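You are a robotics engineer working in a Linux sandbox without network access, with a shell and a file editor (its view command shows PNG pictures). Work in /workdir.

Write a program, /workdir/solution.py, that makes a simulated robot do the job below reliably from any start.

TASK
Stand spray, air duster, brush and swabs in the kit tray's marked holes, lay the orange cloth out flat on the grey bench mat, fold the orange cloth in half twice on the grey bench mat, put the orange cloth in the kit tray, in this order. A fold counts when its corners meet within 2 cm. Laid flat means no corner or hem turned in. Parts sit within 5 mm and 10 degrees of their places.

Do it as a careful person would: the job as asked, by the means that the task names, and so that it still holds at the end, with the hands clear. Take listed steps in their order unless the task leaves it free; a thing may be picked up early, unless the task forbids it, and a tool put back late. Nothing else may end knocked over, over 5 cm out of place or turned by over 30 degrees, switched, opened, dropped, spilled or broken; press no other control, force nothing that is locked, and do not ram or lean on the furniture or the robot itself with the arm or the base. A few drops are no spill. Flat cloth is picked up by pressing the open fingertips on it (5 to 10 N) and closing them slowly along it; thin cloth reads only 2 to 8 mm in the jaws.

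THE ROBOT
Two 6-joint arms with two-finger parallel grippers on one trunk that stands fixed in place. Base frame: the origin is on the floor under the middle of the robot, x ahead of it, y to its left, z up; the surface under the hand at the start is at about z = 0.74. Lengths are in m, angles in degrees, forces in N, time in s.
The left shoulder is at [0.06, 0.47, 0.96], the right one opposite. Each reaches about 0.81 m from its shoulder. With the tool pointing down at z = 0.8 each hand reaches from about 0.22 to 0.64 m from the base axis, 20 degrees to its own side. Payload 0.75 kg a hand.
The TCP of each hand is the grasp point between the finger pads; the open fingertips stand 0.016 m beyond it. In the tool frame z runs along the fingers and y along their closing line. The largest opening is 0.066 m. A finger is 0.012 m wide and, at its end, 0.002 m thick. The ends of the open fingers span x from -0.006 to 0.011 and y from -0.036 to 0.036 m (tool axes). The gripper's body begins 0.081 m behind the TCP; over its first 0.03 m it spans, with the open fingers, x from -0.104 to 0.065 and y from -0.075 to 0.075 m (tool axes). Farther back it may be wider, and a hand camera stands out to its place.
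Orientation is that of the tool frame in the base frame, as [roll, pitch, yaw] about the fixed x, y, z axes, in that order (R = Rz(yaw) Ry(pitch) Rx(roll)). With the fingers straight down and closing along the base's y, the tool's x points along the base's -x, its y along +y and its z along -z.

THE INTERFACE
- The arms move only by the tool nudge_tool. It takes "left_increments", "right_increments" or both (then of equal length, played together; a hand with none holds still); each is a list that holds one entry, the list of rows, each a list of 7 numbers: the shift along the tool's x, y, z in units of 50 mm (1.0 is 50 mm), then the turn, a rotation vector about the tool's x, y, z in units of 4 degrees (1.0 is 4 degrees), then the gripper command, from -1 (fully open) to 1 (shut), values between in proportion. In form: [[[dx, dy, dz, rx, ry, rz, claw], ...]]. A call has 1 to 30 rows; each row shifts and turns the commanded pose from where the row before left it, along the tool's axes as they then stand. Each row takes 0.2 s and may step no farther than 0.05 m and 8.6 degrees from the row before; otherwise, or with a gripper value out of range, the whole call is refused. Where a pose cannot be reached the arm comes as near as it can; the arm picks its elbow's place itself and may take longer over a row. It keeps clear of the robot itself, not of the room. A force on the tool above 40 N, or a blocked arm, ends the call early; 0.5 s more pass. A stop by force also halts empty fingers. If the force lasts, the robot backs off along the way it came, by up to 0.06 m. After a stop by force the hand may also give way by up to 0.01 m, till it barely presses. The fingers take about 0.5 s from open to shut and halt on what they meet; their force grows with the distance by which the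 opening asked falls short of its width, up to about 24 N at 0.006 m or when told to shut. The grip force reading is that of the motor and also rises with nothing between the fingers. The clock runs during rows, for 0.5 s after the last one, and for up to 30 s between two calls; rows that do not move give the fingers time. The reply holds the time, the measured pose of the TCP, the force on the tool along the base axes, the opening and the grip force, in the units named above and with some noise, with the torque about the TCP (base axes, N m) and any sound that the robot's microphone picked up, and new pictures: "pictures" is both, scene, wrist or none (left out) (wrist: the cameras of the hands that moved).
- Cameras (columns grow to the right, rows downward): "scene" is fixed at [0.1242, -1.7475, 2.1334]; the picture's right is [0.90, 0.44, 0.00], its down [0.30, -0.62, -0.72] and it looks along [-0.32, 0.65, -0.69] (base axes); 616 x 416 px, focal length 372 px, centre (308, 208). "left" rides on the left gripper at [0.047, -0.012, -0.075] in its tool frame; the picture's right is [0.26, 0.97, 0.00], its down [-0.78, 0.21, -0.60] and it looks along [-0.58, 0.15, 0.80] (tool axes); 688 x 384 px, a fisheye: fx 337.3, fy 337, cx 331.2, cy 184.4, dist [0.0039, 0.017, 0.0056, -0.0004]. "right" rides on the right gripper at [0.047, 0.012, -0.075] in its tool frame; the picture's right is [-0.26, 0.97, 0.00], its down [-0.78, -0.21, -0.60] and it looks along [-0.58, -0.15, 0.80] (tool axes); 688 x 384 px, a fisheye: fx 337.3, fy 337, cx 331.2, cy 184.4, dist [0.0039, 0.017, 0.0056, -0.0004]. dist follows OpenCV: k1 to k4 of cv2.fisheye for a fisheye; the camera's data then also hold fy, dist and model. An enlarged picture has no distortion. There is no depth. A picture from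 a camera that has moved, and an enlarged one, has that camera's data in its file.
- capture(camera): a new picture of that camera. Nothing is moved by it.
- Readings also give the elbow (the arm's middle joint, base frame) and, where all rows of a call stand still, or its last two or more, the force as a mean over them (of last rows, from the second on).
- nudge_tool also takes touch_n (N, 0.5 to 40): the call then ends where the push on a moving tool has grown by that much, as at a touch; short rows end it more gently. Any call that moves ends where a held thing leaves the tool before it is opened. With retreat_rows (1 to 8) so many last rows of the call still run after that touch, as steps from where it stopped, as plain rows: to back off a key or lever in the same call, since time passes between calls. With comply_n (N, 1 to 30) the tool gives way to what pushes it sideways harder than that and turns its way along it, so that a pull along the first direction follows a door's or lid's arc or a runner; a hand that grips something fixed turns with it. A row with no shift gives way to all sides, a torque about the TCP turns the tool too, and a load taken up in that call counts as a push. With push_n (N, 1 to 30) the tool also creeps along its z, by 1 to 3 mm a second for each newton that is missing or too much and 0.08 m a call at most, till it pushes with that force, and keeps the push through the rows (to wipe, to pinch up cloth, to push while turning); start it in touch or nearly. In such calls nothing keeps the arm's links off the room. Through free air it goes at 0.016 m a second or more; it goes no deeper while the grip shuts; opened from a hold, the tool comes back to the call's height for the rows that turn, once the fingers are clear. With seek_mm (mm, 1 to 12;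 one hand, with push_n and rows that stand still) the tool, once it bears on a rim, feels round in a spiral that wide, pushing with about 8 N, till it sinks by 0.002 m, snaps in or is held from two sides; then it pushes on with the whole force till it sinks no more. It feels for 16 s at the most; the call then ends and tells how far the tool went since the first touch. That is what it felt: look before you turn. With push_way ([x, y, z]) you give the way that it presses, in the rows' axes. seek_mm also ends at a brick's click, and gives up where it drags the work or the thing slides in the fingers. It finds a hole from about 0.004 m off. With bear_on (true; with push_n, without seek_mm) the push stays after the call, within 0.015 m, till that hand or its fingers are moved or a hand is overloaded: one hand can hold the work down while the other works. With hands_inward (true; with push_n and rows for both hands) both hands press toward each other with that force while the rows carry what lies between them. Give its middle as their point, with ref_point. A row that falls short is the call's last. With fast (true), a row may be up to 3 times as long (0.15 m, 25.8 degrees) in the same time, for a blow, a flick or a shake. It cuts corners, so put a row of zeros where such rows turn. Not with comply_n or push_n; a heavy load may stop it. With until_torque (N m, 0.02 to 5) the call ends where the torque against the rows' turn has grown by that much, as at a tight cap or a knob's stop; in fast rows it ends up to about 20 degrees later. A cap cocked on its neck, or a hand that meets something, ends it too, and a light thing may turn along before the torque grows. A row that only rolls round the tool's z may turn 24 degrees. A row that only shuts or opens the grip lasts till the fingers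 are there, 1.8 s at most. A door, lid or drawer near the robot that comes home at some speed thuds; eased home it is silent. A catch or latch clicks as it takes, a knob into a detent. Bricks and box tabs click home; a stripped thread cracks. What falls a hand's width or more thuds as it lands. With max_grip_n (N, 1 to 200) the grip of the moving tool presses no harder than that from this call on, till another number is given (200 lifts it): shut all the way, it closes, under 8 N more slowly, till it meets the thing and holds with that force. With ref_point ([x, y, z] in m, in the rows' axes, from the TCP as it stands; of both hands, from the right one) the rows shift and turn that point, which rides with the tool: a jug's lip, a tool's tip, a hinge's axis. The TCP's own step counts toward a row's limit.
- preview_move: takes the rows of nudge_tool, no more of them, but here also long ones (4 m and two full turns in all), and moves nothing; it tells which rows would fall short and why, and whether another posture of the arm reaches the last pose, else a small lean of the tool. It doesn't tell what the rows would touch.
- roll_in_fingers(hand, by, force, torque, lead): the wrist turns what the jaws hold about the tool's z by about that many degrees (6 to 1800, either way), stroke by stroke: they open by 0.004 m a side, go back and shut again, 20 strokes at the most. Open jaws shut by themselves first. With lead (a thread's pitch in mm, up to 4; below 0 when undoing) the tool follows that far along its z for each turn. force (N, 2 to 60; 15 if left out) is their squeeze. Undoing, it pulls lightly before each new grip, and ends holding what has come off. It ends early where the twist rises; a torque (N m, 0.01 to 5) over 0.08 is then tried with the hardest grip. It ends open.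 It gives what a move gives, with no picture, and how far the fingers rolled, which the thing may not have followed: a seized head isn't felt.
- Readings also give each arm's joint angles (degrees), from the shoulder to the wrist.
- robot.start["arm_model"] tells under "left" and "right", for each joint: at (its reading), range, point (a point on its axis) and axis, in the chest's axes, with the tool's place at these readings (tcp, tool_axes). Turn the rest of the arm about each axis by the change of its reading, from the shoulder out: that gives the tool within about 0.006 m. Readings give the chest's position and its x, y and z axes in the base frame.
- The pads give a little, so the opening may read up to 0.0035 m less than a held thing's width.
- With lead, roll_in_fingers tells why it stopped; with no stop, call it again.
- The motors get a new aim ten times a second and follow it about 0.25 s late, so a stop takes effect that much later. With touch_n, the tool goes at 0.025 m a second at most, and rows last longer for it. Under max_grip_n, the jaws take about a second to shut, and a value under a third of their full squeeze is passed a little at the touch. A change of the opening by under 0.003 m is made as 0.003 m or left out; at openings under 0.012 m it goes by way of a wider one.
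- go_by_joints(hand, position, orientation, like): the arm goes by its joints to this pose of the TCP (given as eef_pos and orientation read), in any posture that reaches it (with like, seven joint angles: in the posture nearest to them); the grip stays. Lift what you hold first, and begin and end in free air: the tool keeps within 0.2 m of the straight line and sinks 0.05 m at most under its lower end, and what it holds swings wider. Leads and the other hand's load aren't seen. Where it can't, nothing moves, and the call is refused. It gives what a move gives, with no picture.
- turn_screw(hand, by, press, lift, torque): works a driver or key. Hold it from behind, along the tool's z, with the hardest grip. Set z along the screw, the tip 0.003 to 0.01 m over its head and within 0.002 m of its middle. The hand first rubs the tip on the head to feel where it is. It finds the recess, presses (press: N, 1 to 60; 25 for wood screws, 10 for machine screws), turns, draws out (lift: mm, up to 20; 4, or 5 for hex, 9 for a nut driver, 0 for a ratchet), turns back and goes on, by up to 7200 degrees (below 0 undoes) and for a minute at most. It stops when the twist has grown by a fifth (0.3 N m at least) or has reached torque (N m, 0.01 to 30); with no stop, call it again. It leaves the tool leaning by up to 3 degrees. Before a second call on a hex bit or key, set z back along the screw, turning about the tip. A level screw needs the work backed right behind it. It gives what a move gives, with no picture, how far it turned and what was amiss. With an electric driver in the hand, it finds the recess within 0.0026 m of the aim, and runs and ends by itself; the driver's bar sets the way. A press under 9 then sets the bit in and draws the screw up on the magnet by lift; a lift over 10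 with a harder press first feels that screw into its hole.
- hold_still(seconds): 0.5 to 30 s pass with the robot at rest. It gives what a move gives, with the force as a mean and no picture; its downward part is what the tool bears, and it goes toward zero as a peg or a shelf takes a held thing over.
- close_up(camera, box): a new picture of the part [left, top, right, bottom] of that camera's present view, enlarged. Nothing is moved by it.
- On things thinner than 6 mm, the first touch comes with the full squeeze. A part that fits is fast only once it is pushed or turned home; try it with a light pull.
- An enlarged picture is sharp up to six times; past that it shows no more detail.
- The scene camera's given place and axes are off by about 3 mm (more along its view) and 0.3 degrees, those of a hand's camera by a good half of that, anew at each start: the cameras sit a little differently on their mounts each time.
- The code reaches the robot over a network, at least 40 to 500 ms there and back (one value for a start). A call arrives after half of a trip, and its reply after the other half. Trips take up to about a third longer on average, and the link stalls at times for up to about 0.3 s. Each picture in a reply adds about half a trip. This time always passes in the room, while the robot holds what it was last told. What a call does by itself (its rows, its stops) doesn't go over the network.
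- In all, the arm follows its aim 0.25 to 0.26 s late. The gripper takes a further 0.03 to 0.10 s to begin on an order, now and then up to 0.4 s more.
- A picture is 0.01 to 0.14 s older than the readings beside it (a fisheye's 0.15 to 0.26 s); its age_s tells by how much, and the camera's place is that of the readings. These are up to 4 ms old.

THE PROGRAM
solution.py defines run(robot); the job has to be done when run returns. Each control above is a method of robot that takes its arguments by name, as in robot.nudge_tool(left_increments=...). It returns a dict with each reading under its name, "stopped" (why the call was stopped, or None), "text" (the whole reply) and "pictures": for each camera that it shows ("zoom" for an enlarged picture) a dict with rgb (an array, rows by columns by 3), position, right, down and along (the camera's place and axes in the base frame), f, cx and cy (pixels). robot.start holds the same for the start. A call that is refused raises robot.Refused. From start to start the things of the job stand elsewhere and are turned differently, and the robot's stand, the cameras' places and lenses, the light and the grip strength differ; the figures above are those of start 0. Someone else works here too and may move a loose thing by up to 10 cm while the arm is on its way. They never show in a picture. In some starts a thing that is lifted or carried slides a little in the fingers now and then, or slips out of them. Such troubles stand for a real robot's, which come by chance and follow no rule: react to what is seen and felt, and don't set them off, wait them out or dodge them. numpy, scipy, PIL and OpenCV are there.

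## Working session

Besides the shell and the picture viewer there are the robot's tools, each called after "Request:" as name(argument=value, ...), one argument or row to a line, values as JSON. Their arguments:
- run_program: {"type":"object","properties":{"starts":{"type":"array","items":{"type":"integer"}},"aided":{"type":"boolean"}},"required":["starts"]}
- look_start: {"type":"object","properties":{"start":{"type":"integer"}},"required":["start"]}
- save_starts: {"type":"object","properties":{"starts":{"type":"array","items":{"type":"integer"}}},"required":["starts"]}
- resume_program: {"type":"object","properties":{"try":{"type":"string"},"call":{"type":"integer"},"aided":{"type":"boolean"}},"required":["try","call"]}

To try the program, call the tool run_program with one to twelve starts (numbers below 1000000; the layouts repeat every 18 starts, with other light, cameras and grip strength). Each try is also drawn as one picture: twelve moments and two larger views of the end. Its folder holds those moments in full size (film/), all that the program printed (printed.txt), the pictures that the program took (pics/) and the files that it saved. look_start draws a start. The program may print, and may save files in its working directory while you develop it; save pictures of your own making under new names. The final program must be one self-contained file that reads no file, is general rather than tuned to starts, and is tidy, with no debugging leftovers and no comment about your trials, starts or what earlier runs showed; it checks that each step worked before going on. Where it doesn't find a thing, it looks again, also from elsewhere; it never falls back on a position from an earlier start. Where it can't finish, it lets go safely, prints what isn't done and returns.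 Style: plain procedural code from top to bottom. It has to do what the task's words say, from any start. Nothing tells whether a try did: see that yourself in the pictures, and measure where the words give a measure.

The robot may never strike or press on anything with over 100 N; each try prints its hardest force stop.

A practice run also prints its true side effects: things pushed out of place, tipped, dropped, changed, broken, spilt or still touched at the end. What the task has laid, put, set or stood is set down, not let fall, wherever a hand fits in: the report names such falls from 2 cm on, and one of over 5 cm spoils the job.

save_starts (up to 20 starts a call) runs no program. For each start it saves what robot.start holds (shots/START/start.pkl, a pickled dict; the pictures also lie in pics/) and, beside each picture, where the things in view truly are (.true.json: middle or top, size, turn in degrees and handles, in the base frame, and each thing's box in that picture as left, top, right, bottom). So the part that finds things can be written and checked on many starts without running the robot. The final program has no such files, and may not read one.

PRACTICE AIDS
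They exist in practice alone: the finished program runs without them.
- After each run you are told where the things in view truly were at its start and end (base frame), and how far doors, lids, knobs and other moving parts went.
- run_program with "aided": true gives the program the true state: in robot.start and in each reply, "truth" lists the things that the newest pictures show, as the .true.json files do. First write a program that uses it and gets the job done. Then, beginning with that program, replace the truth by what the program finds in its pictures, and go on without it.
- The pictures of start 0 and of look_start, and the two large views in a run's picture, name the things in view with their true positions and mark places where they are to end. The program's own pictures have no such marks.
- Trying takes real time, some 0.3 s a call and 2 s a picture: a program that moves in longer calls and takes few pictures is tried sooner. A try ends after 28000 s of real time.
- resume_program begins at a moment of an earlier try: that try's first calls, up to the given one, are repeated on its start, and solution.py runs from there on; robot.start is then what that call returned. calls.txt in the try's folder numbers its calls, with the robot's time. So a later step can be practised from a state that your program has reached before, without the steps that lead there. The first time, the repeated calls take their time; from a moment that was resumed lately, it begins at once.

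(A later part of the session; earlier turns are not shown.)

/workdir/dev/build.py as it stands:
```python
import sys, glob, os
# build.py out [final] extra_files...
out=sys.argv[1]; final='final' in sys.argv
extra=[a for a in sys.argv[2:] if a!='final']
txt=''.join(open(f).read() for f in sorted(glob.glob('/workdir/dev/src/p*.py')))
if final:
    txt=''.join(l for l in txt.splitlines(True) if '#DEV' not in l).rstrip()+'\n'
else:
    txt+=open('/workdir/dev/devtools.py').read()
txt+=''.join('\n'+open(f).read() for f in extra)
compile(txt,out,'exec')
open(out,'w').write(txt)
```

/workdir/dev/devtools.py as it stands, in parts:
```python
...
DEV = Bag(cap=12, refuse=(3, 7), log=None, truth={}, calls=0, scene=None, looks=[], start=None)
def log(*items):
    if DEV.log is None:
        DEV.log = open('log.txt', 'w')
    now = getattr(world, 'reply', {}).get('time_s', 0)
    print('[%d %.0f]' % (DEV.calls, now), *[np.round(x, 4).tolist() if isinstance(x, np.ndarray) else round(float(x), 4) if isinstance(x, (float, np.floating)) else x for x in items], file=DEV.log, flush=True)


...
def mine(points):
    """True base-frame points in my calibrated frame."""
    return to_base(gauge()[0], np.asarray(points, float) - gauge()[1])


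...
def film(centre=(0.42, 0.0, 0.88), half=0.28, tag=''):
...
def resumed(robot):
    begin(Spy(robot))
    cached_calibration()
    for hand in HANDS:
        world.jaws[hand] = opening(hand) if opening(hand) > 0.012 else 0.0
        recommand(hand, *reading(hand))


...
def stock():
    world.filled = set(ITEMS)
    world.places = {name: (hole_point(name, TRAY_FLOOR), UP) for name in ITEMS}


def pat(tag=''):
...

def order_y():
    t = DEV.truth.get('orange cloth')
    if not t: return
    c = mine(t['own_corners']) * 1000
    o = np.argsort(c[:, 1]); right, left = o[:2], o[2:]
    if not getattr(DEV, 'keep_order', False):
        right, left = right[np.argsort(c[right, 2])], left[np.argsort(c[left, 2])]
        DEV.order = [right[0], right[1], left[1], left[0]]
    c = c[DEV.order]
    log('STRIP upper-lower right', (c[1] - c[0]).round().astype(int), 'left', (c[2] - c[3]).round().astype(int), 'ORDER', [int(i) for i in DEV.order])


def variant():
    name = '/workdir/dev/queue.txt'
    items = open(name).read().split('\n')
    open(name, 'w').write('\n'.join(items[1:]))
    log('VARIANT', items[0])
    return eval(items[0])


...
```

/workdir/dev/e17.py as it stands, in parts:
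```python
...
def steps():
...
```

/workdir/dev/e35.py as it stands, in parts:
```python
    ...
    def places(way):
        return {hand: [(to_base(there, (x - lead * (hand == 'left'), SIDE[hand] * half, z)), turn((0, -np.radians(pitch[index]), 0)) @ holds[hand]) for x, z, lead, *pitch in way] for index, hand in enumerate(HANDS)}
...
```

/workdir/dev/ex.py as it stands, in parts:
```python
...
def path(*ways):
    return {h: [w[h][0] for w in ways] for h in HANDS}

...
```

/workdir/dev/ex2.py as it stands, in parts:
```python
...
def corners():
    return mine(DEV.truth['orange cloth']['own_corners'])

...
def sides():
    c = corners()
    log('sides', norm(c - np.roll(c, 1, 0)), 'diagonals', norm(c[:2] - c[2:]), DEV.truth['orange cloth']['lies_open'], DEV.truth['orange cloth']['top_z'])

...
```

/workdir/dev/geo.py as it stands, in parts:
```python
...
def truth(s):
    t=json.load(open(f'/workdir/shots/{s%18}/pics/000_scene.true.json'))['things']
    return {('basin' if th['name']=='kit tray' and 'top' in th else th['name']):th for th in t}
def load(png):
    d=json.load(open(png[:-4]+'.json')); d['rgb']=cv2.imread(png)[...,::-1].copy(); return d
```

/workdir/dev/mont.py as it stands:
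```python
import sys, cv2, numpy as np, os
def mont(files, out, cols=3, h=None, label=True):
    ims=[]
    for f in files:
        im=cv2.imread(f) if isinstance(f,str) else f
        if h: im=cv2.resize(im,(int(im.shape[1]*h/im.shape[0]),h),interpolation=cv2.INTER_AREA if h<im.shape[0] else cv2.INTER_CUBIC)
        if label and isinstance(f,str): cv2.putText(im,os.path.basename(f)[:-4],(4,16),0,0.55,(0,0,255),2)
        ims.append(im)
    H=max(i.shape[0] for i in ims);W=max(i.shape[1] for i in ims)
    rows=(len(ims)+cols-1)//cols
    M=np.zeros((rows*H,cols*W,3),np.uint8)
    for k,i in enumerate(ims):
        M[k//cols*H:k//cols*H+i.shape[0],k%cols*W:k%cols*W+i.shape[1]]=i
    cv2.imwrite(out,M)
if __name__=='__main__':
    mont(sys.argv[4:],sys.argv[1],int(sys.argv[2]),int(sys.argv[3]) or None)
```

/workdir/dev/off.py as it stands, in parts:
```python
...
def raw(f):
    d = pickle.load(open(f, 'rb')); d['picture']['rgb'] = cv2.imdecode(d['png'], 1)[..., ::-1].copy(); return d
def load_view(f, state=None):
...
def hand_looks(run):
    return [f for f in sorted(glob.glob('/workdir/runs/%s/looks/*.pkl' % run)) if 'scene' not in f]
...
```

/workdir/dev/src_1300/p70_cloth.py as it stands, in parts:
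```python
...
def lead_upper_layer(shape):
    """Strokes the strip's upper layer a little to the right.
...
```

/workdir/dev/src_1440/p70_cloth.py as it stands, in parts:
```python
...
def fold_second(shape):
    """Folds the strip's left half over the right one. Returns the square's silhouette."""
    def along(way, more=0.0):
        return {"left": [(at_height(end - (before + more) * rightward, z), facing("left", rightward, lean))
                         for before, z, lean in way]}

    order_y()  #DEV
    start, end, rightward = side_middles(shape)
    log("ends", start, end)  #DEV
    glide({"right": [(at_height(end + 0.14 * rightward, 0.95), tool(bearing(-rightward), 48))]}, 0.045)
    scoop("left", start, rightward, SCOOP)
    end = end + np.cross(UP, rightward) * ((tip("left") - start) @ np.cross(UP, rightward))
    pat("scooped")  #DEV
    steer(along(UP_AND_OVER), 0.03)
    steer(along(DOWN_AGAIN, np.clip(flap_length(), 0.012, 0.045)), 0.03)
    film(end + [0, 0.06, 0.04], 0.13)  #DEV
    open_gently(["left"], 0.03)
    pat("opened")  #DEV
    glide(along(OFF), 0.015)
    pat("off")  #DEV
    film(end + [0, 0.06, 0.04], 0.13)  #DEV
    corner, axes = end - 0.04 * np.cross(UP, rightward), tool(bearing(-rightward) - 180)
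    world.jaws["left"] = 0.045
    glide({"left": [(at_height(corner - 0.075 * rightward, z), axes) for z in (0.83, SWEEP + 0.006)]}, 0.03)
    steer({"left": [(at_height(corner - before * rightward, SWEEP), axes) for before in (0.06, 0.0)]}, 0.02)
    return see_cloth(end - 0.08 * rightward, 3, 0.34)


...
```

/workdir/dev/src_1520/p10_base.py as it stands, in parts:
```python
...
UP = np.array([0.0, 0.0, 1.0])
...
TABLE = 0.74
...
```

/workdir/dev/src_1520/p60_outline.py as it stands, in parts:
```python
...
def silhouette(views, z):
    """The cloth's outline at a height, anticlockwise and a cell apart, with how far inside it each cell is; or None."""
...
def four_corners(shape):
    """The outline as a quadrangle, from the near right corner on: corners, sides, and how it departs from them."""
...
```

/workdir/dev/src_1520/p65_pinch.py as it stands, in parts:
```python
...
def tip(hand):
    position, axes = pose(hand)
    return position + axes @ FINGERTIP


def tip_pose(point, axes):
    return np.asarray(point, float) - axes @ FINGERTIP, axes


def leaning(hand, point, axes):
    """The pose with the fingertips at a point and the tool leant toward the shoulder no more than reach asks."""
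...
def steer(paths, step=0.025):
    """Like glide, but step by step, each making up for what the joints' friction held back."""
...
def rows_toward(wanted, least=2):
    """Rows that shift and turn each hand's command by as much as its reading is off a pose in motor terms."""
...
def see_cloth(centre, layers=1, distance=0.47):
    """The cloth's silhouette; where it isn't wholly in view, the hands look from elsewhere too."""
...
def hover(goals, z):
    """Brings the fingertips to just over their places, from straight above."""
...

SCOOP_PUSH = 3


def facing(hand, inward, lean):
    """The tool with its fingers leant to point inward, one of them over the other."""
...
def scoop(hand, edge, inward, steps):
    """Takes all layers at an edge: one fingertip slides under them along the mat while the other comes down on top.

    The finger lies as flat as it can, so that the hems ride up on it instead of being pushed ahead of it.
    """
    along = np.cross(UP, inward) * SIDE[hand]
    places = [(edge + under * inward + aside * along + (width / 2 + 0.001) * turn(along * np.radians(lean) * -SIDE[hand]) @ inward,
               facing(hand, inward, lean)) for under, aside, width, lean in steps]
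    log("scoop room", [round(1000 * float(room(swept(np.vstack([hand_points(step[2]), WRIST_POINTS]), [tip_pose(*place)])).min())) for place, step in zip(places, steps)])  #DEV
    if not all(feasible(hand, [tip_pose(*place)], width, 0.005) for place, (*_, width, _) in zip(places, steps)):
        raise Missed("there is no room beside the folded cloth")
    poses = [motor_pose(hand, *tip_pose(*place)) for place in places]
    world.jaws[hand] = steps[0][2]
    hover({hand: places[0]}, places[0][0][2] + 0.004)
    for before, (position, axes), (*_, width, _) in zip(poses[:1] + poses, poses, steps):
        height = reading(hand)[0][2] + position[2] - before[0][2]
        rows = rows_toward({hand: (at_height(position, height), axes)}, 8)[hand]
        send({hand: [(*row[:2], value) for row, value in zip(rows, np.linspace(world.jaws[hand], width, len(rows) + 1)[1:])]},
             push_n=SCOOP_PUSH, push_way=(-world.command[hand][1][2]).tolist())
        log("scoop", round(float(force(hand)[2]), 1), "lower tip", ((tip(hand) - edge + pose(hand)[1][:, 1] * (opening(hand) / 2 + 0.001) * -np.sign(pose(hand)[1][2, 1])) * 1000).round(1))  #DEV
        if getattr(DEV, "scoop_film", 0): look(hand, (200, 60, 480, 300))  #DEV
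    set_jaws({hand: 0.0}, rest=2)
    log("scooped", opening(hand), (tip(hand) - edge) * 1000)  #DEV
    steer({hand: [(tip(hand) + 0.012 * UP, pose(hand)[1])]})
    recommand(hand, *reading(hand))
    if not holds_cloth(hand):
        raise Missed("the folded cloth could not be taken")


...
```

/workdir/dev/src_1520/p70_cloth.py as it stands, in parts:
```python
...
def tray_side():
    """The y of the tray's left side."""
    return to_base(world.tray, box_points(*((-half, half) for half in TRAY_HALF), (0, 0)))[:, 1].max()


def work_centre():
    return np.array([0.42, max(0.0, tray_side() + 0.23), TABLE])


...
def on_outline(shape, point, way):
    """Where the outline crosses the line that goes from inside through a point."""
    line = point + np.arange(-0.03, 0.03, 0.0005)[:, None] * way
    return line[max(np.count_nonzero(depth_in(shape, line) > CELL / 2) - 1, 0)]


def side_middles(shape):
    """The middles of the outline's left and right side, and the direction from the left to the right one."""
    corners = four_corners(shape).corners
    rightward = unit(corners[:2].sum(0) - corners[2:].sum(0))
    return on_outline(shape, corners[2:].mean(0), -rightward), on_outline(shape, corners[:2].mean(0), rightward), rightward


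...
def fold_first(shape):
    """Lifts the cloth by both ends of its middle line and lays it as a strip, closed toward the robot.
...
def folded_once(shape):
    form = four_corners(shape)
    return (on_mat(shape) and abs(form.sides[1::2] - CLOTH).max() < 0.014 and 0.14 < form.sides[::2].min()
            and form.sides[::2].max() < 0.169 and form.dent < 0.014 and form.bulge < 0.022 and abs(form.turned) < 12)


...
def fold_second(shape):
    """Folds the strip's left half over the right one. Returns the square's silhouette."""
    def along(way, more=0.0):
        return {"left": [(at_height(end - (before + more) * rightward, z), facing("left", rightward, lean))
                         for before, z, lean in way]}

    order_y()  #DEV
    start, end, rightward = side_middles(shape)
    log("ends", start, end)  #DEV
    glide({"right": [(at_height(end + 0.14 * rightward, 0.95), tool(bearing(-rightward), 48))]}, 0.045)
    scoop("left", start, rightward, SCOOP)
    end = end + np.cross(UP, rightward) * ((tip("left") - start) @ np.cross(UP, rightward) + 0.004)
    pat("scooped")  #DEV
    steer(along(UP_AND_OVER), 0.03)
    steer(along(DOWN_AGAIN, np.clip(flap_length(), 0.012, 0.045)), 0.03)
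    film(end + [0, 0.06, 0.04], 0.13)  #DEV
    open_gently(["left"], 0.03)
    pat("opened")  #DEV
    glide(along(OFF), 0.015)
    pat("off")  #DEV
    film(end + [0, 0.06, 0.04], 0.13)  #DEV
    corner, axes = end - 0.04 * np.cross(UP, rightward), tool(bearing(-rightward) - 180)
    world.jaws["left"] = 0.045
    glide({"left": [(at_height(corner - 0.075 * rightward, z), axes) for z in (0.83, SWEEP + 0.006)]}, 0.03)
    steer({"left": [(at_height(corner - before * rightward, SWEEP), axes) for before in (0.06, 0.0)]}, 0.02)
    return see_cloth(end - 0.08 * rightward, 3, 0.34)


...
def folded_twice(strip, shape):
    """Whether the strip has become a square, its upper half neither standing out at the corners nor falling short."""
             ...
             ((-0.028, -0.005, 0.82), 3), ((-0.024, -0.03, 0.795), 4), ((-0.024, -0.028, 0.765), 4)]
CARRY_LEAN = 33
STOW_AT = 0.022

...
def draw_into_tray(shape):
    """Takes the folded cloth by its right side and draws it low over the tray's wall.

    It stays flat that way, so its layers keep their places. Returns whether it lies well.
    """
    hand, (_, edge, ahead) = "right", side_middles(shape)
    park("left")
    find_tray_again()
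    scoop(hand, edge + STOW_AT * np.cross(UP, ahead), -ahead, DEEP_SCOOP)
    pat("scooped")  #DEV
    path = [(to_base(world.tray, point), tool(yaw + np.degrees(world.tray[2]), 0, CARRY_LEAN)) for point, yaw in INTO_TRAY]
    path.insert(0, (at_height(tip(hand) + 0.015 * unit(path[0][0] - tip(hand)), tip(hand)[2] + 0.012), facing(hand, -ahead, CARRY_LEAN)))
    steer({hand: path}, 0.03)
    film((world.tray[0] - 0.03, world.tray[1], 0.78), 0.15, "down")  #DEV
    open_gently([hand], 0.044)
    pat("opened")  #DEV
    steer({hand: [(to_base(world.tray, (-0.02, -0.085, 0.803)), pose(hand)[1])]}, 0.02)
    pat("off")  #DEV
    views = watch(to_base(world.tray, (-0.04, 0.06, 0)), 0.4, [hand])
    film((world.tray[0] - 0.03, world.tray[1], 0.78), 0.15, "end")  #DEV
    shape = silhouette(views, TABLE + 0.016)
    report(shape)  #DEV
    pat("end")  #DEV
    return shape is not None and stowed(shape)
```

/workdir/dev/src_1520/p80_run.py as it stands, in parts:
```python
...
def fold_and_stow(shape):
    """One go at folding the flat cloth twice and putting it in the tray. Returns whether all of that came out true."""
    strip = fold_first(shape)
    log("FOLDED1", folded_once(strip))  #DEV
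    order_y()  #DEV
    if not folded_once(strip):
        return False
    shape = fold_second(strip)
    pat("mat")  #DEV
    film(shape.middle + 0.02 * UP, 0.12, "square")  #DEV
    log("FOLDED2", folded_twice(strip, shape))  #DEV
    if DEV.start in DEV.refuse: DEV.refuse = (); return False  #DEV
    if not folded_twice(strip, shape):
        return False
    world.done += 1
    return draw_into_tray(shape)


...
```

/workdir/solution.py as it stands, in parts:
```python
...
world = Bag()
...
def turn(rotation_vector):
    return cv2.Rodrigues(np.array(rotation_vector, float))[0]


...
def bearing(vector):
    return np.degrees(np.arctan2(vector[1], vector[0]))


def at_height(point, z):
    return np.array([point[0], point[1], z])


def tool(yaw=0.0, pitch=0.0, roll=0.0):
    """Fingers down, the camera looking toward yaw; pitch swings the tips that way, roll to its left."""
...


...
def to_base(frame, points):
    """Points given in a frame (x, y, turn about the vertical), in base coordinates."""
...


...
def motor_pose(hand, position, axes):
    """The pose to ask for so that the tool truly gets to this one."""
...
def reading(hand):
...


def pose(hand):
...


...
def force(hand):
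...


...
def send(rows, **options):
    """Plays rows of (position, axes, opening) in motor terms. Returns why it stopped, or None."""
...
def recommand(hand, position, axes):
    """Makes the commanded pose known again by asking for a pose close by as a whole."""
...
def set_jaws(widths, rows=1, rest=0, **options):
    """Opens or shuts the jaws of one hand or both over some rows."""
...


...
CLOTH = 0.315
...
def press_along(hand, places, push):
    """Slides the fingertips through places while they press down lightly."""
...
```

```bash
cd /workdir; cat > dev/t_land.py <<'E'
import re,glob,sys,numpy as np
for f in sorted(sum([glob.glob('/workdir/runs/%s/log.txt'%p) for p in sys.argv[1:]],[])):
    L=[l.replace('np.float64','') for l in open(f)]
    for i,l in enumerate(L):
        if ' ends ' in l:
            end=eval(re.findall(r'\[[^\[\]]*\]',l)[2]); rows=[]
            for m in L[i:]:
                if 'flap' in m: fl=np.array(eval(m[m.index('flap')+4:])); rows=[]
                if 'PAT' in m:
                    g=re.findall(r'\[[-0-9, ]*\]',m[m.index('PAT'):]); K,x,y,z=[np.array(eval(a)) for a in g[:4]]; tipl=np.array(eval(g[4]))
                    rows.append((m.split()[3],K[0]+x,K[1]+y-end[1]*1000,z,tipl))
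                    if 'PAT mat' in m: break
            else: continue
            print(f.split('/')[-2],'flap %.0f %.0f'%(fl[:6].mean(),fl[6:].mean()))
            for r in rows[2:]:
                print('   %-7s x'%r[0],(r[1]-r[1][0]).tolist(),'y',r[2].round().astype(int).tolist(),'z',r[3].tolist(),'tip',int(r[4][0]-end[0]*1000),int(r[4][1]-end[1]*1000),r[4][2])
E
python3 dev/t_land.py "121_*" | grep -v "steer.*tip.* 7[67][0-9]$XX" ; python3 dev/t_land.py "121_start0"
```

```text
121_start0 flap 32 25
   opened  x [0, 0, 9, 10] y [4, 6, 4, 15] z [3, 23, 49, 37] tip 6 38 764
   off     x [0, 4, 9, 12] y [3, 0, -15, 8] z [3, 10, 14, 20] tip 0 1 789
   mat     x [0, 4, 9, 12] y [3, 0, -15, 8] z [3, 10, 14, 20] tip -16 174 970
121_start11 flap 31 34
   opened  x [0, 9, 20, 23] y [2, 0, 12, 30] z [3, 7, 34, 27] tip 8 38 765
   off     x [0, 10, 20, 25] y [2, 0, 5, 29] z [3, 7, 12, 20] tip 5 -2 806
   mat     x [0, 10, 20, 25] y [2, 0, 5, 29] z [3, 7, 12, 20] tip -24 168 973
121_start11 flap 33 34
   opened  x [0, 11, 14, 11] y [6, 1, 9, 19] z [3, 11, 41, 38] tip 7 40 763
   off     x [0, 11, 16, 13] y [5, 1, -1, 14] z [3, 9, 15, 20] tip 4 -1 808
   mat     x [0, 11, 16, 13] y [5, 1, -1, 14] z [3, 9, 15, 20] tip -24 168 974
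121_start12 flap 29 26
   opened  x [0, 4, 5, 8] y [4, 3, 4, 17] z [3, 8, 49, 36] tip 7 33 765
   off     x [0, 4, 7, 9] y [4, 2, -11, 13] z [3, 8, 14, 23] tip 2 1 791
   steer   x [0, 4, 7, 9] y [4, 2, -11, 13] z [3, 8, 14, 23] tip -34 66 759
   mat     x [0, 4, 7, 9] y [4, 2, -11, 13] z [3, 8, 14, 23] tip -12 177 964
121_start15 flap 33 33
   opened  x [0, 4, 10, 7] y [1, 1, 11, 23] z [3, 12, 47, 40] tip 5 38 764
   off     x [0, 5, 11, 9] y [1, 1, -3, 17] z [3, 11, 20, 24] tip 1 -3 806
   mat     x [0, 5, 11, 9] y [1, 1, -3, 17] z [3, 11, 20, 24] tip -27 169 974
121_start16 flap 30 32
   opened  x [0, 10, 10, 21] y [8, 4, 0, 32] z [3, 6, 39, 21] tip 4 39 763
   off     x [0, 10, 10, 21] y [7, 2, -10, 32] z [3, 6, 12, 21] tip 3 -3 811
   mat     x [0, 10, 10, 21] y [7, 2, -10, 32] z [3, 6, 12, 21] tip -21 172 971
121_start16 flap 33 34
   opened  x [0, 11, 9, 8] y [5, 2, 10, 20] z [3, 6, 44, 38] tip 6 41 765
   off     x [0, 11, 11, 11] y [5, 2, -1, 15] z [3, 5, 22, 24] tip 2 -2 810
   mat     x [0, 11, 11, 11] y [5, 2, -1, 15] z [3, 5, 22, 24] tip -22 174 971
121_start16 flap 31 33
   opened  x [0, 6, 11, 8] y [2, 0, 0, 15] z [3, 8, 33, 33] tip 3 39 764
   off     x [0, 6, 12, 11] y [2, 0, -6, 12] z [3, 8, 11, 19] tip 3 -3 812
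   mat     x [0, 6, 12, 11] y [2, 0, -6, 12] z [3, 8, 11, 19] tip -23 172 971
121_start3 flap 31 33
   opened  x [0, 3, 7, 7] y [6, 3, 4, 19] z [4, 11, 35, 34] tip 6 38 763
   off     x [0, 4, 11, 9] y [7, 3, -1, 16] z [3, 8, 13, 20] tip 0 1 789
   mat     x [0, 4, 11, 9] y [7, 3, -1, 16] z [3, 8, 13, 20] tip -19 173 969
121_start3 flap 29 29
   opened  x [0, 1, 2, 1] y [4, 4, 4, 13] z [3, 11, 39, 37] tip 7 35 764
   off     x [0, 2, 3, 3] y [4, 4, -4, 9] z [3, 9, 18, 22] tip 1 2 789
   mat     x [0, 2, 3, 3] y [4, 4, -4, 9] z [3, 9, 18, 22] tip -16 175 969
121_start7 flap 28 31
   opened  x [0, 3, 4, 4] y [0, 0, -2, 12] z [3, 10, 40, 39] tip 5 34 764
   off     x [0, 2, 7, 4] y [0, 0, -10, 4] z [3, 8, 16, 29] tip 1 2 789
   mat     x [0, 2, 7, 4] y [0, 0, -10, 4] z [3, 8, 16, 29] tip -18 173 969
121_start7 flap 29 31
   opened  x [0, 1, 6, 6] y [6, 0, -4, 10] z [5, 13, 33, 35] tip 4 35 764
   off     x [0, 1, 9, 7] y [6, 2, -8, 6] z [3, 8, 10, 19] tip 0 1 790
   mat     x [0, 1, 9, 7] y [6, 2, -8, 6] z [3, 8, 10, 19] tip -19 175 969
121_start9 flap 30 34
   opened  x [0, 4, 14, 9] y [7, 4, 10, 24] z [3, 9, 32, 36] tip 5 38 764
   off     x [0, 4, 18, 11] y [7, 4, 7, 19] z [3, 8, 14, 24] tip 1 1 787
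   mat     x [0, 4, 18, 11] y [7, 4, 7, 19] z [3, 8, 14, 24] tip -19 172 969
121_start9 flap 32 32
   opened  x [0, 3, 6, 3] y [2, 2, 12, 25] z [4, 13, 48, 43] tip 3 37 765
   off     x [0, 3, 8, 6] y [2, 2, -5, 10] z [3, 10, 18, 26] tip 0 2 788
   mat     x [0, 3, 8, 6] y [2, 2, -5, 10] z [3, 10, 18, 26] tip -20 173 969
121_start0 flap 32 25
   steer   x [0, -1, 12, 10] y [3, 5, 14, 22] z [3, 23, 56, 43] tip 6 36 766
   opened  x [0, 0, 9, 10] y [4, 6, 4, 15] z [3, 23, 49, 37] tip 6 38 764
   off     x [0, 4, 9, 12] y [3, 0, -15, 8] z [3, 10, 14, 20] tip 0 1 789
   steer   x [0, 4, 9, 12] y [3, 0, -15, 8] z [3, 10, 14, 20] tip -35 64 765
   steer   x [0, 4, 10, 11] y [3, 0, -15, 8] z [3, 10, 14, 20] tip -36 0 770
   mat     x [0, 4, 9, 12] y [3, 0, -15, 8] z [3, 10, 14, 20] tip -16 174 970
```

```bash
cd /workdir; grep -H "STRIP" runs/117_*/log.txt runs/111_*/log.txt | uniq | sed 's/runs.//; s/.log.txt//; s/, / /g' | cut -c1-100; grep -n "FIRST_LAY = " dev/src_1440/p70_cloth.py dev/src_1300/p70_cloth.py dev/src/p70_cloth.py; for s in 11 16 12; do echo == $s; awk '/FLAT/{f=1} /FOLDED1/{f=0} f&&/PAT steer|carried|pinched/' runs/121_start$s/log.txt | sed 's/np.float64//g; s/, / /g; s/.*tips/tips/' | cut -c1-190; done; grep -n "def lead" -A22 dev/src_1300/p70_cloth.py
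```

```text
117_start0:[345 454] STRIP upper-lower right [1 3 5] left [2 6 5] ORDER [0 1 2 3]
117_start11:[434 576] STRIP upper-lower right [0 0 7] left [4 4 5] ORDER [0 1 2 3]
117_start16:[365 454] STRIP upper-lower right [4 -9 4] left [2 -1 7] ORDER [1 2 3 0]
117_start16:[562 768] STRIP upper-lower right [5 -1 9] left [1 3 7] ORDER [0 3 2 1]
117_start2:[335 478] STRIP upper-lower right [2 1 12] left [0 -1 6] ORDER [0 1 2 3]
117_start3:[332 469] STRIP upper-lower right [2 -5 6] left [3 -3 5] ORDER [1 2 3 0]
117_start5:[352 459] STRIP upper-lower right [5 0 5] left [3 5 6] ORDER [0 1 2 3]
117_start9:[361 473] STRIP upper-lower right [2 -1 5] left [2 -1 5] ORDER [1 2 3 0]
111_start12:[292 441] STRIP upper-lower right [1 4 6] left [3 4 5] ORDER [1 2 3 0]
111_start12:[310 465] STRIP upper-lower right [1 2 6] left [4 1 6] ORDER [1 2 3 0]
111_start7:[325 456] STRIP upper-lower right [1 0 6] left [1 2 6] ORDER [1 2 3 0]
111_start7:[345 480] STRIP upper-lower right [2 -2 5] left [2 -1 5] ORDER [1 2 3 0]
dev/src_1440/p70_cloth.py:221:FIRST_LAY = [(0.52, 0.895, 15), (0.39, 0.775, (14, 28)), (0.355, 0.755, (8, 30)), (0.325, 0.748, (3, 30))]
dev/src_1300/p70_cloth.py:221:FIRST_LAY = [(0.52, 0.895, 15), (0.39, 0.775, 28), (0.355, 0.755, 30), (0.325, 0.748, 30)]
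dev/src/p70_cloth.py:244:FIRST_LAY = [(0.52, 0.895, 15), (0.39, 0.775, (14, 28)), (0.355, 0.758, (8, 30)), (0.325, 0.754, (3, 30))]
== 11
[412 557] pinched [0.0056 0.004]
[414 562] carried [0.0056 0.0038] [[533 362 927] [531 78 933]] ([[511 61 798] [542 59 798] [527 371 786] [510 372 786]] 0.11 0.947)
tips [[520 366 894] [518 78 916]]
tips [[391 367 774] [393 72 774]]
tips [[358 366 760] [356 72 759]]
tips [[324 368 751] [329 75 756]]
[568 820] pinched [0.004 0.0042]
[570 825] carried [0.004 0.004] [[535 361 925] [529 77 930]] ([[511 372 786] [530 371 785] [539 61 792] [498 63 793]] 0.09 0.946)
tips [[519 364 896] [517 77 912]]
tips [[392 367 780] [390 72 775]]
tips [[358 367 760] [356 72 759]]
tips [[323 368 750] [327 73 754]]
== 16
[350 459] pinched [0.0049 0.0039]
[352 464] carried [0.0049 0.0039] [[535 310 926] [530 27 930]] ([[512 317 785] [512 9 793] [527 6 793] [528 319 784]] 0.07 0.948)
tips [[518 313 896] [516 26 894]]
tips [[391 318 777] [392 24 778]]
tips [[356 316 757] [356 22 761]]
tips [[325 318 752] [326 23 754]]
[575 837] pinched [0.0039 0.0039]
[577 842] carried [0.0036 0.0039] [[534 312 926] [531 28 932]] ([[531 322 787] [543 6 796] [518 5 797] [523 319 782]] 0.08 0.947)
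tips [[519 314 896] [519 26 895]]
tips [[392 318 780] [391 24 778]]
tips [[356 317 758] [357 23 760]]
tips [[325 317 753] [326 23 754]]
[729 1110] pinched [0.0039 0.0049]
[731 1115] carried [0.0039 0.0047] [[533 313 926] [528 28 931]] ([[524 10 795] [501 11 799] [528 317 783] [535 321 783]] 0.09 0.948)
tips [[521 314 898] [518 25 895]]
tips [[392 317 779] [390 23 777]]
tips [[356 316 757] [356 22 758]]
tips [[325 317 753] [324 24 755]]
== 12
[268 389] pinched [0.0058 0.0038]
[270 394] carried [0.0056 0.0038] [[534 195 928] [532 -90 921]] ([[512 206 784] [518 -104 779] [526 -106 780] [533 210 784]] 0.09 0.94)
tips [[519 195 896] [518 -93 896]]
tips [[392 199 778] [393 -95 782]]
tips [[357 199 758] [356 -95 758]]
tips [[326 198 751] [325 -96 750]]
248:def lead_upper_layer(shape):
249-    """Strokes the strip's upper layer a little to the right.
250-
251-    It will be the inner one of the second fold and so come out longer; this shares that between both ends.
252-    """
253-    rightward = side_middles(shape)[2]
254-    start = four_corners(shape).corners[1] - 0.045 * rightward - 0.04 * np.cross(UP, rightward)
255-    axes = leaning("right", start, tool(bearing(-rightward), 10))[1]
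256-    stroke({"right": (start, start + LEAD * rightward, axes)}, 0.05, 2, 0.007)
257-    glide({"right": [(tip("right") + 0.04 * UP, axes)]}, 0.02)
258-
259-
260-def flap_length():
261-    """How far the end of the strip stands up beyond the left hand's fingertips, as the right hand's camera sees it."""
262-    axes, beside = pose("left")[1], np.outer((-1, 1), np.arange(0.02, 0.031, 0.002)).reshape(-1, 1)
263-    points = tip("left") - np.arange(-0.02, 0.06, 0.001)[:, None, None] * axes[:, 2] + beside * axes[:, 0]
264-    lengths = 0.001 * (cloth_votes([look("right", WIDE)], points)[0] > 0.5).sum(0) - 0.02
265-    log("flap", lengths * 1000)  #DEV
266-    return lengths.mean()
267-
268-
269-LEAD = 0.008
270-# The way of the fingertips that carry the strip's left end over: how far before its right end, z, and the
```

```bash
cd /workdir; cat dev/t_sq.py; cat > dev/t_len.py <<'E'
from off import *
import re
for pat_ in sys.argv[1:]:
  for run in sorted(glob.glob('/workdir/runs/'+pat_)):
    F=[f for f in hand_looks(os.path.basename(run)) if raw(f)['tag']=='layers2']
    for a,b in zip(F[::2],F[1::2]):
        V=[load_view(a),load_view(b)]
        s=silhouette(V,TABLE+0.008); q=four_corners(s); r=side_middles(s)[2]; ahead=np.cross(UP,r)
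        c=mine(DEV.truth['orange cloth']['own_corners']); L=np.ptp(c@r)
        out=[]
        for inset in (0.015,0.025,0.04):
            ends=[on_outline(s,q.corners[k]-inset*ahead,w*r) for k,w in ((1,1),(2,-1))]
            out.append(round(1000*float((ends[0]-ends[1])@r),1))
        print(os.path.basename(run),V[0].name,'true %.1f'%(L*1000),'side %.1f'%(q.sides[1]*1000),'near %.1f'%(q.sides[3]*1000),out)
E
cd dev; python3 t_len.py "121_*" "085_*" "086_*" "088_*" "093_*"
```

```text
from off import *
import sys
for run in sorted(sum([glob.glob('/workdir/runs/'+p) for p in sys.argv[1:]],[])):
    run=os.path.basename(run); F=hand_looks(run); T=[pickle.load(open(f,'rb'))['tag'] for f in F]
    idx=[i for i in range(len(F)-1) if T[i]=='layers3' and T[i+1]=='layers3' and 'left' in F[i]]
    for i in idx:
        j=max([k for k in range(i) if T[k]=='layers2' and 'left' in F[k]],default=None)
        if j is None: continue
        if hasattr(DEV,'gauge'): del DEV.gauge
        strip=silhouette([load_view(F[j]),load_view(F[j+1])],TABLE+.008); c1=mine(DEV.truth['orange cloth']['own_corners'])*1000
        o=np.argsort(c1[:,1]); r,l=o[:2],o[2:]; r=r[np.argsort(c1[r,2])]; l=l[np.argsort(c1[l,2])]; order=[r[0],r[1],l[1],l[0]]
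        sq=silhouette([load_view(F[i]),load_view(F[i+1])],TABLE+.012); c=(mine(DEV.truth['orange cloth']['own_corners'])*1000)[order]
        a,b=four_corners(strip).corners*1000,four_corners(sq).corners*1000
        right=unit(a[:2].sum(0)-a[2:].sum(0)); fwd=np.cross(UP,right)
        mid=a.mean(0); O=sq.outline*1000; u=(O-mid)@right; w=(O-mid)@fwd; So=strip.outline*1000; su=(So-mid)@right; sw=(So-mid)@fwd
        far=w>30; near=w<-30
        d=c-c[0]
        print(run,'true right',(d@right).round().astype(int)[1:],'fwd',(d@fwd).round().astype(int)[1:],'SPREAD %d'%norm(c[:,None,:2]-c[:,:2]).max(),
          '| K shift %.0f %.0f'%((b[1]-a[1])@right,(b[1]-a[1])@fwd),'N shift %.0f %.0f'%((b[0]-a[0])@right,(b[0]-a[0])@fwd),
          'ext far %.0f near %.0f'%(u[far].max()-su[sw>30].max(),u[near].max()-su[sw<-30].max()),'fold far %.0f near %.0f'%(u[far].min(),u[near].min()), 'fwd ext %.0f near ext %.0f'%(w[u>100].max()-sw[su>100].max(), w[u>100].min()-sw[su>100].min()))
121_start0 0357_left true 312.0 side 313.8 near 317.8 [319.2, 321.2, 319.2]
121_start11 0435_left true 317.1 side 316.0 near 313.1 [321.4, 321.4, 321.4]
121_start11 0591_left true 316.1 side 313.6 near 313.2 [319.6, 319.6, 321.1]
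121_start12 0288_left true 315.9 side 317.3 near 316.2 [321.3, 321.3, 321.3]
121_start15 0439_left true 318.0 side 316.8 near 313.5 [321.8, 321.3, 319.3]
121_start16 0371_left true 314.0 side 314.0 near 315.1 [321.5, 321.5, 319.5]
121_start16 0596_left true 316.0 side 316.2 near 314.7 [323.2, 323.7, 319.7]
121_start16 0750_left true 318.0 side 317.4 near 314.4 [323.3, 323.3, 321.3]
121_start3 0510_left true 317.0 side 316.0 near 316.0 [321.0, 321.5, 321.5]
121_start3 0700_left true 315.0 side 313.3 near 314.9 [319.2, 319.2, 321.2]
121_start7 0323_left true 317.1 side 317.1 near 316.1 [321.1, 321.1, 319.1]
121_start7 0477_left true 319.1 side 318.0 near 313.7 [321.5, 321.5, 321.5]
121_start9 0292_left true 319.1 side 315.8 near 313.9 [321.8, 321.3, 319.8]
121_start9 0483_left true 318.0 side 316.7 near 311.9 [321.2, 321.2, 321.2]
085_start1 0004_left true 316.0 side 315.8 near 313.7 [321.2, 321.2, 319.2]
085_start1 0016_left true 336.3 side 327.0 near 311.8 [335.5, 333.5, 331.5]
086_start1 0004_left true 316.0 side 315.6 near 314.9 [321.6, 321.1, 319.1]
086_start1 0016_left true 325.2 side 316.2 near 312.6 [325.7, 325.7, 323.7]
088_start1 0004_left true 316.0 side 315.2 near 314.3 [321.2, 321.2, 319.2]
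088_start1 0015_left true 328.0 side 315.6 near 317.0 [327.6, 327.1, 325.6]
093_start1 0004_left true 316.0 side 315.2 near 314.3 [321.2, 321.2, 319.2]
093_start1 0016_left true 326.0 side 316.4 near 317.3 [325.4, 325.9, 323.4]
```

```bash
cd /workdir; python3 - <<'E'
p='dev/src/p65_pinch.py'; s=open(p).read()
old=s[s.index("    poses = [motor_pose(hand, *tip_pose(*place)) for place in places]\n"):s.index("    set_jaws({hand: 0.0}, rest=2)")]
new='''    world.jaws[hand] = steps[0][2]
    hover({hand: places[0]}, places[0][0][2] + 0.004)
    press_along(hand, places, [step[2] for step in steps])
'''
s=s.replace(old,new)
s=s.replace('''SCOOP_PUSH = 3


def facing''','''def press_along(hand, places, widths):
    """Slides the fingertips through places, with an opening for each, while they press down lightly."""
    poses = [motor_pose(hand, *tip_pose(*place)) for place in places]
    for before, (position, axes), width in zip(poses[:1] + poses, poses, widths):
        height = reading(hand)[0][2] + position[2] - before[0][2]
        rows = rows_toward({hand: (at_height(position, height), axes)}, 8)[hand]
        send({hand: [(*row[:2], value) for row, value in zip(rows, np.linspace(world.jaws[hand], width, len(rows) + 1)[1:])]},
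             push_n=3, push_way=(-world.command[hand][1][2]).tolist())
        pat("press %.1f" % force(hand)[2])  #DEV


def facing''')
open(p,'w').write(s)
p='dev/src/p70_cloth.py'; s=open(p).read()
s=s.replace("(0.355, 0.758, (8, 30)), (0.325, 0.754, (3, 30))]","(0.355, 0.756, (8, 30)), (0.325, 0.751, (3, 30))]")
s=s.replace('''def flap_length():''','''def lead_upper_layer(shape):
    """Strokes the strip's upper layer a little to the right. Returns the new silhouette.

    It will be the inner one of the second fold and so come out longer; this shares that between both its ends.
    """
    for _ in range(3):
        corners, rightward = four_corners(shape).corners, side_middles(shape)[2]
        inset = np.linspace(0.012, 0.028, 5)[:, None] * np.cross(UP, rightward)
        length = np.mean([(on_outline(shape, right, rightward) - on_outline(shape, left, -rightward)) @ rightward
                          for right, left in zip(corners[1] - inset, corners[2] - inset)])
        log("lead", length * 1000)  #DEV
        order_y(keep=True)  #DEV
        if length > LED_LENGTH - 0.002:
            break
        start = corners[1] - 0.045 * rightward - inset[3]
        axes = leaning("right", start, tool(bearing(-rightward), 10))[1]
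        world.jaws["right"] = 0.014
        hover({"right": (start, axes)}, TABLE + 0.012)
        start, shift = tip("right"), (2 * min(LED_LENGTH - length, 0.007) + 0.002) * rightward
        press_along("right", [(start + share * shift, axes) for share in (0, 0.5, 1, 1)], [0.014] * 4)
        steer({"right": [(tip("right") + 0.015 * UP, axes)]})
        recommand("right", *reading("right"))
        shape = see_cloth(shape.middle, 2, 0.42)
    return shape


LED_LENGTH = CLOTH + 0.0125


def flap_length():''')
s=s.replace('''    order_y()  #DEV
    start, end, rightward = side_middles(shape)''','''    start, end, rightward = side_middles(shape)''')
s=s.replace("@ np.cross(UP, rightward) + 0.004)","@ np.cross(UP, rightward))")
open(p,'w').write(s)
p='dev/src/p80_run.py'; s=open(p).read()
s=s.replace('''    shape = fold_second(strip)
''','''    strip = lead_upper_layer(strip)
    shape = fold_second(strip)
''')
open(p,'w').write(s)
p='dev/devtools.py'; s=open(p).read()
s=s.replace("def order_y():","def order_y(keep=False):").replace("if not getattr(DEV, 'keep_order', False):","if not keep:")
open(p,'w').write(s)
E
cat > dev/r_fold2.py <<'E'
def run(robot):
    resumed(robot)
    stock()
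    v = variant()
    globals().update({k: x for k, x in v.items() if k.isupper()})
    if 'order' in v: DEV.order = v['order']
    DEV.lag = v.get("lag", 0)
    try:
        if v['begin'] == 1:
            strip = fold_first(see_cloth(work_centre()))
        if v['begin'] == 2:
            strip = see_cloth((0.40, max(0.085, tray_side() + 0.3)), 2, 0.42)
        if v['begin'] <= 2:
            log('FOLDED1', folded_once(strip))
            order_y('order' in v)
            strip = lead_upper_layer(strip)
            shape = fold_second(strip)
            log('FOLDED2', folded_twice(strip, shape))
        else:
            shape = see_cloth((0.39, max(0.005, tray_side() + 0.22)), 3, 0.34)
            log('FOLDED2')
        pat('mat')
        film(shape.middle + 0.02 * UP, 0.12, "square")
        if v.get('stow', 1):
            log("END", draw_into_tray(shape))
    except Failed as e:
        print('FAILED', e); log('FAILED', e)
E
python3 - <<'E'
p='/workdir/dev/src/p70_cloth.py'; s=open(p).read()
s=s.replace('''    steer({hand: [(to_base(world.tray, (-0.02, -0.085, 0.803)), pose(hand)[1])]}, 0.02)
''','''    steer({hand: [(to_base(world.tray, point), turn((0, -np.radians(pitch), 0)) @ pose(hand)[1]) for point, pitch in OUT_OF_TRAY]}, 0.02)
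''').replace('''CARRY_LEAN = 33
''','''# The fingers leave toward the loose corners, which combs the lowest layer straight.
OUT_OF_TRAY = [((-0.005, -0.05, 0.772), 5), ((0.02, -0.08, 0.795), 12)]
CARRY_LEAN = 33
''')
open(p,'w').write(s)
E
cat > dev/sp.sh <<'E'
for r in "$@"; do echo "== $r"; grep -h "VARIANT\|PAT\|STRIP\|lead\|flap\|square\|FOLDED\|FAILED\|STOP\|MISSED\|END" /workdir/runs/$r/log.txt | grep -v "PAT steer" | sed 's/np.float64//g; s/, / /g' | cut -c1-170; done
E
python3 dev/build.py solution.py dev/r_fold2.py; echo "dict(begin=2)" > dev/queue.txt
```

```text
(no output)
```

Request:
resume_program(
  try="121_start12",
  call=289,
  aided=true,
)

```text
start 12: the program ran to its end; ended at 611 s after 110 calls; force stops 0; side effects: none; picture: runs/126_start12/film.png
truly, at the start (base frame, m): screen spray bottle middle [0.428, 0.122, 0.795], turned -157.0 degrees; air duster can middle [0.564, 0.149, 0.802], turned 89.0 degrees; keyboard brush middle [0.396, 0.191, 0.788], turned -76.0 degrees; swab tube middle [0.319, 0.071, 0.783], turned 22.0 degrees; orange cloth middle [0.421, -0.092, 0.76], its own corners [[0.321, -0.07, 0.767], [0.424, -0.109, 0.743], [0.498, -0.231, 0.743], [0.48, 0.042, 0.743]], 36% lying open; grey bench mat top [0.534, -0.148, 0.74], turned -90.0 degrees; kit tray top [0.365, -0.39, 0.744], turned -90.0 degrees; kit tray middle [0.405, -0.39, 0.757], turned -90.0 degrees
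truly, at the end (base frame, m): screen spray bottle middle [0.52, -0.312, 0.799], turned -139.0 degrees; air duster can middle [0.521, -0.367, 0.806], turned -26.0 degrees; keyboard brush middle [0.522, -0.421, 0.792], turned 40.0 degrees; swab tube middle [0.523, -0.471, 0.787], turned 33.0 degrees; orange cloth middle [0.362, -0.391, 0.758], its own corners [[0.435, -0.468, 0.767], [0.43, -0.456, 0.747], [0.429, -0.469, 0.749], [0.44, -0.473, 0.757]], 26% lying open; grey bench mat top [0.534, -0.148, 0.74], turned -90.0 degrees; kit tray top [0.365, -0.39, 0.744], turned -90.0 degrees; kit tray middle [0.405, -0.39, 0.757], turned -90.0 degrees; key cap middle [0.325, -0.627, 0.757], turned 0.0 degrees; key cap middle [0.365, -0.627, 0.757], turned -90.0 degrees; key cap middle [0.405, -0.627, 0.757], turned -90.0 degrees; key cap middle [0.325, -0.665, 0.757], turned -90.0 degrees; key cap middle [0.445, -0.627, 0.757], turned -90.0 degrees; key cap middle [0.365, -0.665, 0.757], turned -90.0 degrees; key cap middle [0.405, -0.665, 0.757], turned 0.0 degrees; key cap middle [0.485, -0.627, 0.757], turned -90.0 degrees
```

```bash
cd /workdir; sh dev/sp.sh $(ls runs | tail -1); cat runs/$(ls runs | tail -1)/printed.txt | tail
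```

```text
== 126_start12
[2 433] VARIANT dict(begin=2)
[5 434] FOLDED1 True
[5 434] STRIP upper-lower right [4 -1 5] left [4 0 6] ORDER [1 2 3 0]
[5 434] lead 321.9263
[5 434] STRIP upper-lower right [4 -1 5] left [4 0 6] ORDER [1 2 3 0]
[9 444] PAT press 5.6 K [467 50 746] x [-1 2 2 -2] y [-157 -158 158 158] z [3 8 9 3] SPREAD 316 0.49 0.767 tips [[355 194 1048] [445 -64 746]]
[10 446] PAT press 3.8 K [467 50 746] x [-2 1 2 -2] y [-157 -160 158 158] z [3 8 9 3] SPREAD 318 0.5 0.767 tips [[354 194 1048] [443 -66 745]]
[11 449] PAT press 4.1 K [467 46 745] x [-2 -4 7 -2] y [-153 -162 153 162] z [3 7 8 3] SPREAD 324 0.51 0.767 tips [[354 194 1048] [439 -74 745]]
[12 451] PAT press 5.0 K [467 45 746] x [-2 -4 8 -2] y [-153 -162 152 163] z [3 8 8 3] SPREAD 325 0.51 0.767 tips [[354 194 1048] [439 -75 746]]
[17 458] lead 329.2836
[17 458] STRIP upper-lower right [-5 -13 0] left [13 -17 5] ORDER [1 2 3 0]
[22 470] PAT press 5.0 K [466 40 744] x [-3 -8 12 -1] y [-152 -165 150 167] z [3 3 8 3] SPREAD 332 0.51 0.771 tips [[365 208 765] [373 -260 946]]
[23 472] PAT press 10.2 K [466 40 744] x [-3 -8 12 -1] y [-152 -165 150 167] z [3 3 8 3] SPREAD 332 0.51 0.771 tips [[368 200 765] [373 -260 946]]
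[24 475] PAT press 3.6 K [466 40 744] x [-3 -8 12 -1] y [-152 -165 150 167] z [3 3 8 3] SPREAD 332 0.51 0.77 tips [[380 188 765] [373 -260 946]]
[25 477] PAT press 18.4 K [466 40 744] x [-3 -8 12 -1] y [-152 -165 149 167] z [3 3 8 3] SPREAD 332 0.51 0.766 tips [[395 177 764] [373 -260 946]]
[26 479] PAT press 7.1 K [468 39 744] x [-5 -10 13 2] y [-151 -164 149 166] z [3 3 8 3] SPREAD 329 0.5 0.767 tips [[402 173 756] [373 -260 945]]
[27 482] PAT press 11.4 K [468 39 744] x [-5 -10 13 1] y [-151 -164 149 166] z [3 3 8 3] SPREAD 329 0.5 0.769 tips [[406 169 747] [373 -260 945]]
[30 486] PAT scooped K [466 39 744] x [-3 -8 13 -1] y [-151 -164 149 165] z [3 3 5 3] SPREAD 329 0.5 0.77 tips [[405 170 748] [373 -260 945]]
[39 495] flap [24.0 23.0 23.0 23.0 22.0 22.0 22.0 22.0 23.0 23.0 23.0 23.0]
[47 509] PAT opened K [460 -122 760] x [3 -2 3 -3] y [10 -4 -7 0] z [3 3 34 38] SPREAD 17 0.26 0.785 tips [[390 -93 766] [373 -261 945]]
[48 511] PAT off K [462 -126 750] x [1 -3 5 -2] y [15 -1 -8 -6] z [3 5 12 20] SPREAD 23 0.27 0.772 tips [[380 -118 785] [373 -261 945]]
[58 528] square [19.405 15.3926] 4.2617
[58 528] FOLDED2 False
[58 528] PAT mat K [462 -126 750] x [1 -4 4 -2] y [14 -1 -9 -5] z [3 5 11 21] SPREAD 23 0.27 0.771 tips [[373 58 966] [367 -139 975]]
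[59 528] square cloth [[0.46 -0.131 0.761] [0.463 -0.112 0.743] [0.458 -0.127 0.745] [0.466 -0.135 0.751]] 0.27 0.771
[70 553] PAT press 8.9 K [462 -126 750] x [1 -4 4 -2] y [14 -1 -9 -5] z [3 5 11 21] SPREAD 23 0.27 0.771 tips [[320 300 1016] [350 -123 764]]
[71 555] PAT press 11.4 K [462 -126 750] x [1 -4 4 -2] y [14 -1 -9 -5] z [3 5 11 21] SPREAD 23 0.27 0.771 tips [[320 300 1016] [353 -115 767]]
[72 558] PAT press 2.0 K [462 -126 750] x [1 -4 4 -2] y [14 -1 -9 -5] z [3 5 11 20] SPREAD 23 0.27 0.771 tips [[320 300 1016] [367 -101 770]]
[73 560] PAT press 1.3 K [462 -126 750] x [1 -4 4 -2] y [14 -1 -9 -5] z [3 5 11 20] SPREAD 23 0.27 0.771 tips [[320 300 1016] [386 -96 769]]
[74 562] PAT press 11.4 K [462 -126 750] x [1 -4 4 -2] y [14 -1 -9 -5] z [3 4 11 20] SPREAD 23 0.27 0.773 tips [[320 300 1017] [401 -91 764]]
[75 565] PAT press 4.1 K [462 -124 751] x [1 -5 4 1] y [14 -1 -9 -3] z [3 3 14 23] SPREAD 23 0.27 0.778 tips [[320 300 1017] [416 -88 755]]
[76 568] PAT press 5.6 K [460 -123 754] x [2 -6 3 0] y [13 -1 -9 -2] z [3 6 19 27] SPREAD 22 0.26 0.781 tips [[320 301 1017] [416 -88 747]]
[79 572] PAT scooped K [455 -118 768] x [1 -7 6 0] y [8 -8 -11 11] z [5 20 31 55] SPREAD 23 0.26 0.795 tips [[320 301 1017] [413 -87 751]]
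[100 602] PAT opened K [431 -461 770] x [-3 -7 6 4] y [7 -3 -7 3] z [11 26 35 46] SPREAD 16 0.24 0.799 tips [[320 301 1017] [385 -417 764]]
[105 607] PAT off K [437 -464 755] x [-4 -4 7 2] y [10 -3 -6 -1] z [7 9 17 27] SPREAD 19 0.26 0.777 tips [[320 301 1017] [428 -469 794]]
[108 610] PAT end K [437 -464 755] x [-4 -4 7 2] y [10 -3 -6 -1] z [7 9 17 27] SPREAD 19 0.26 0.777 tips [[320 301 1018] [302 -406 1033]]
[108 610] END True
```

```bash
cd /workdir
ls runs/126_start12/looks runs/121_start12/looks | tail -42 | tr '\n' ' '; cat dev/looks.py; python3 - <<'E'
import pickle,cv2,numpy as np,glob
ims=[]
for f in ['126_start12/looks/0039_right','121_start12/looks/0311_right']+[g[14:-4] for g in sorted(glob.glob('/workdir/runs/126_start12/looks/*scene*'))[:2]]:
    im=cv2.imdecode(pickle.load(open('/workdir/runs/%s.pkl'%f,'rb'))['png'],1); ims.append(cv2.resize(im,(900,600),interpolation=cv2.INTER_AREA))
cv2.imwrite('/workdir/pics/m.png',np.vstack([np.hstack(ims[:2]),np.hstack(ims[2:])]))
E
```

```text
0190_right.pkl 0196_right.pkl 0198_right.pkl 0220_right.pkl 0223_left.pkl 0224_right.pkl 0241_left.pkl 0242_right.pkl 0258_left.pkl 0259_right.pkl 0288_left.pkl 0289_right.pkl 0311_right.pkl 0318_scene.pkl 0321_scene.pkl 0329_left.pkl 0330_right.pkl 0331_scene.pkl 0334_right.pkl 0336_right.pkl 0338_right.pkl 0372_scene.pkl 0379_right.pkl 0380_scene.pkl  runs/126_start12/looks: 0004_left.pkl 0005_right.pkl 0016_left.pkl 0017_right.pkl 0039_right.pkl 0046_scene.pkl 0049_scene.pkl 0057_left.pkl 0058_right.pkl 0059_scene.pkl 0062_right.pkl 0064_right.pkl 0066_right.pkl 0099_scene.pkl 0107_right.pkl 0108_scene.pkl # looks.py run cols size calls...   montage of saved looks
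import sys, glob, pickle, cv2, numpy as np
cols,size=int(sys.argv[1]),int(sys.argv[2]); ims=[]; run=None
for a in sys.argv[3:]:
    if 'start' in a: run=a; continue
    fs=sorted(glob.glob('/workdir/runs/%s/looks/*.pkl'%run))
    if '-' in a:
        lo,hi=a.split(':')[0].split('-'); cam=a.split(':')[1] if ':' in a else ''
        fs=[f for f in fs if int(lo)<=int(f.split('/')[-1][:4])<=int(hi) and cam in f.split('/')[-1]]
    else: fs=[f for f in fs if int(f.split('/')[-1][:4])==int(a)]
    for f in fs:
        d=pickle.load(open(f,'rb')); im=cv2.imdecode(d['png'],1)
        if im.shape[1]>im.shape[0]:
            c=(im.shape[1]-im.shape[0])//2; im=im[:,c:c+im.shape[0]]
        im=cv2.resize(im,(size,size),interpolation=cv2.INTER_AREA)
        cv2.putText(im,'%s %s %s'%(run.split('start')[1],f.split('/')[-1][:6],d.get('tag','')),(4,16),0,0.5,(0,255,255),1,cv2.LINE_AA); ims.append(im)
ims+=[np.zeros_like(ims[0])]*(-len(ims)%cols)
cv2.imwrite('/workdir/pics/m.png',np.vstack([np.hstack(ims[i:i+cols]) for i in range(0,len(ims),cols)]))
```

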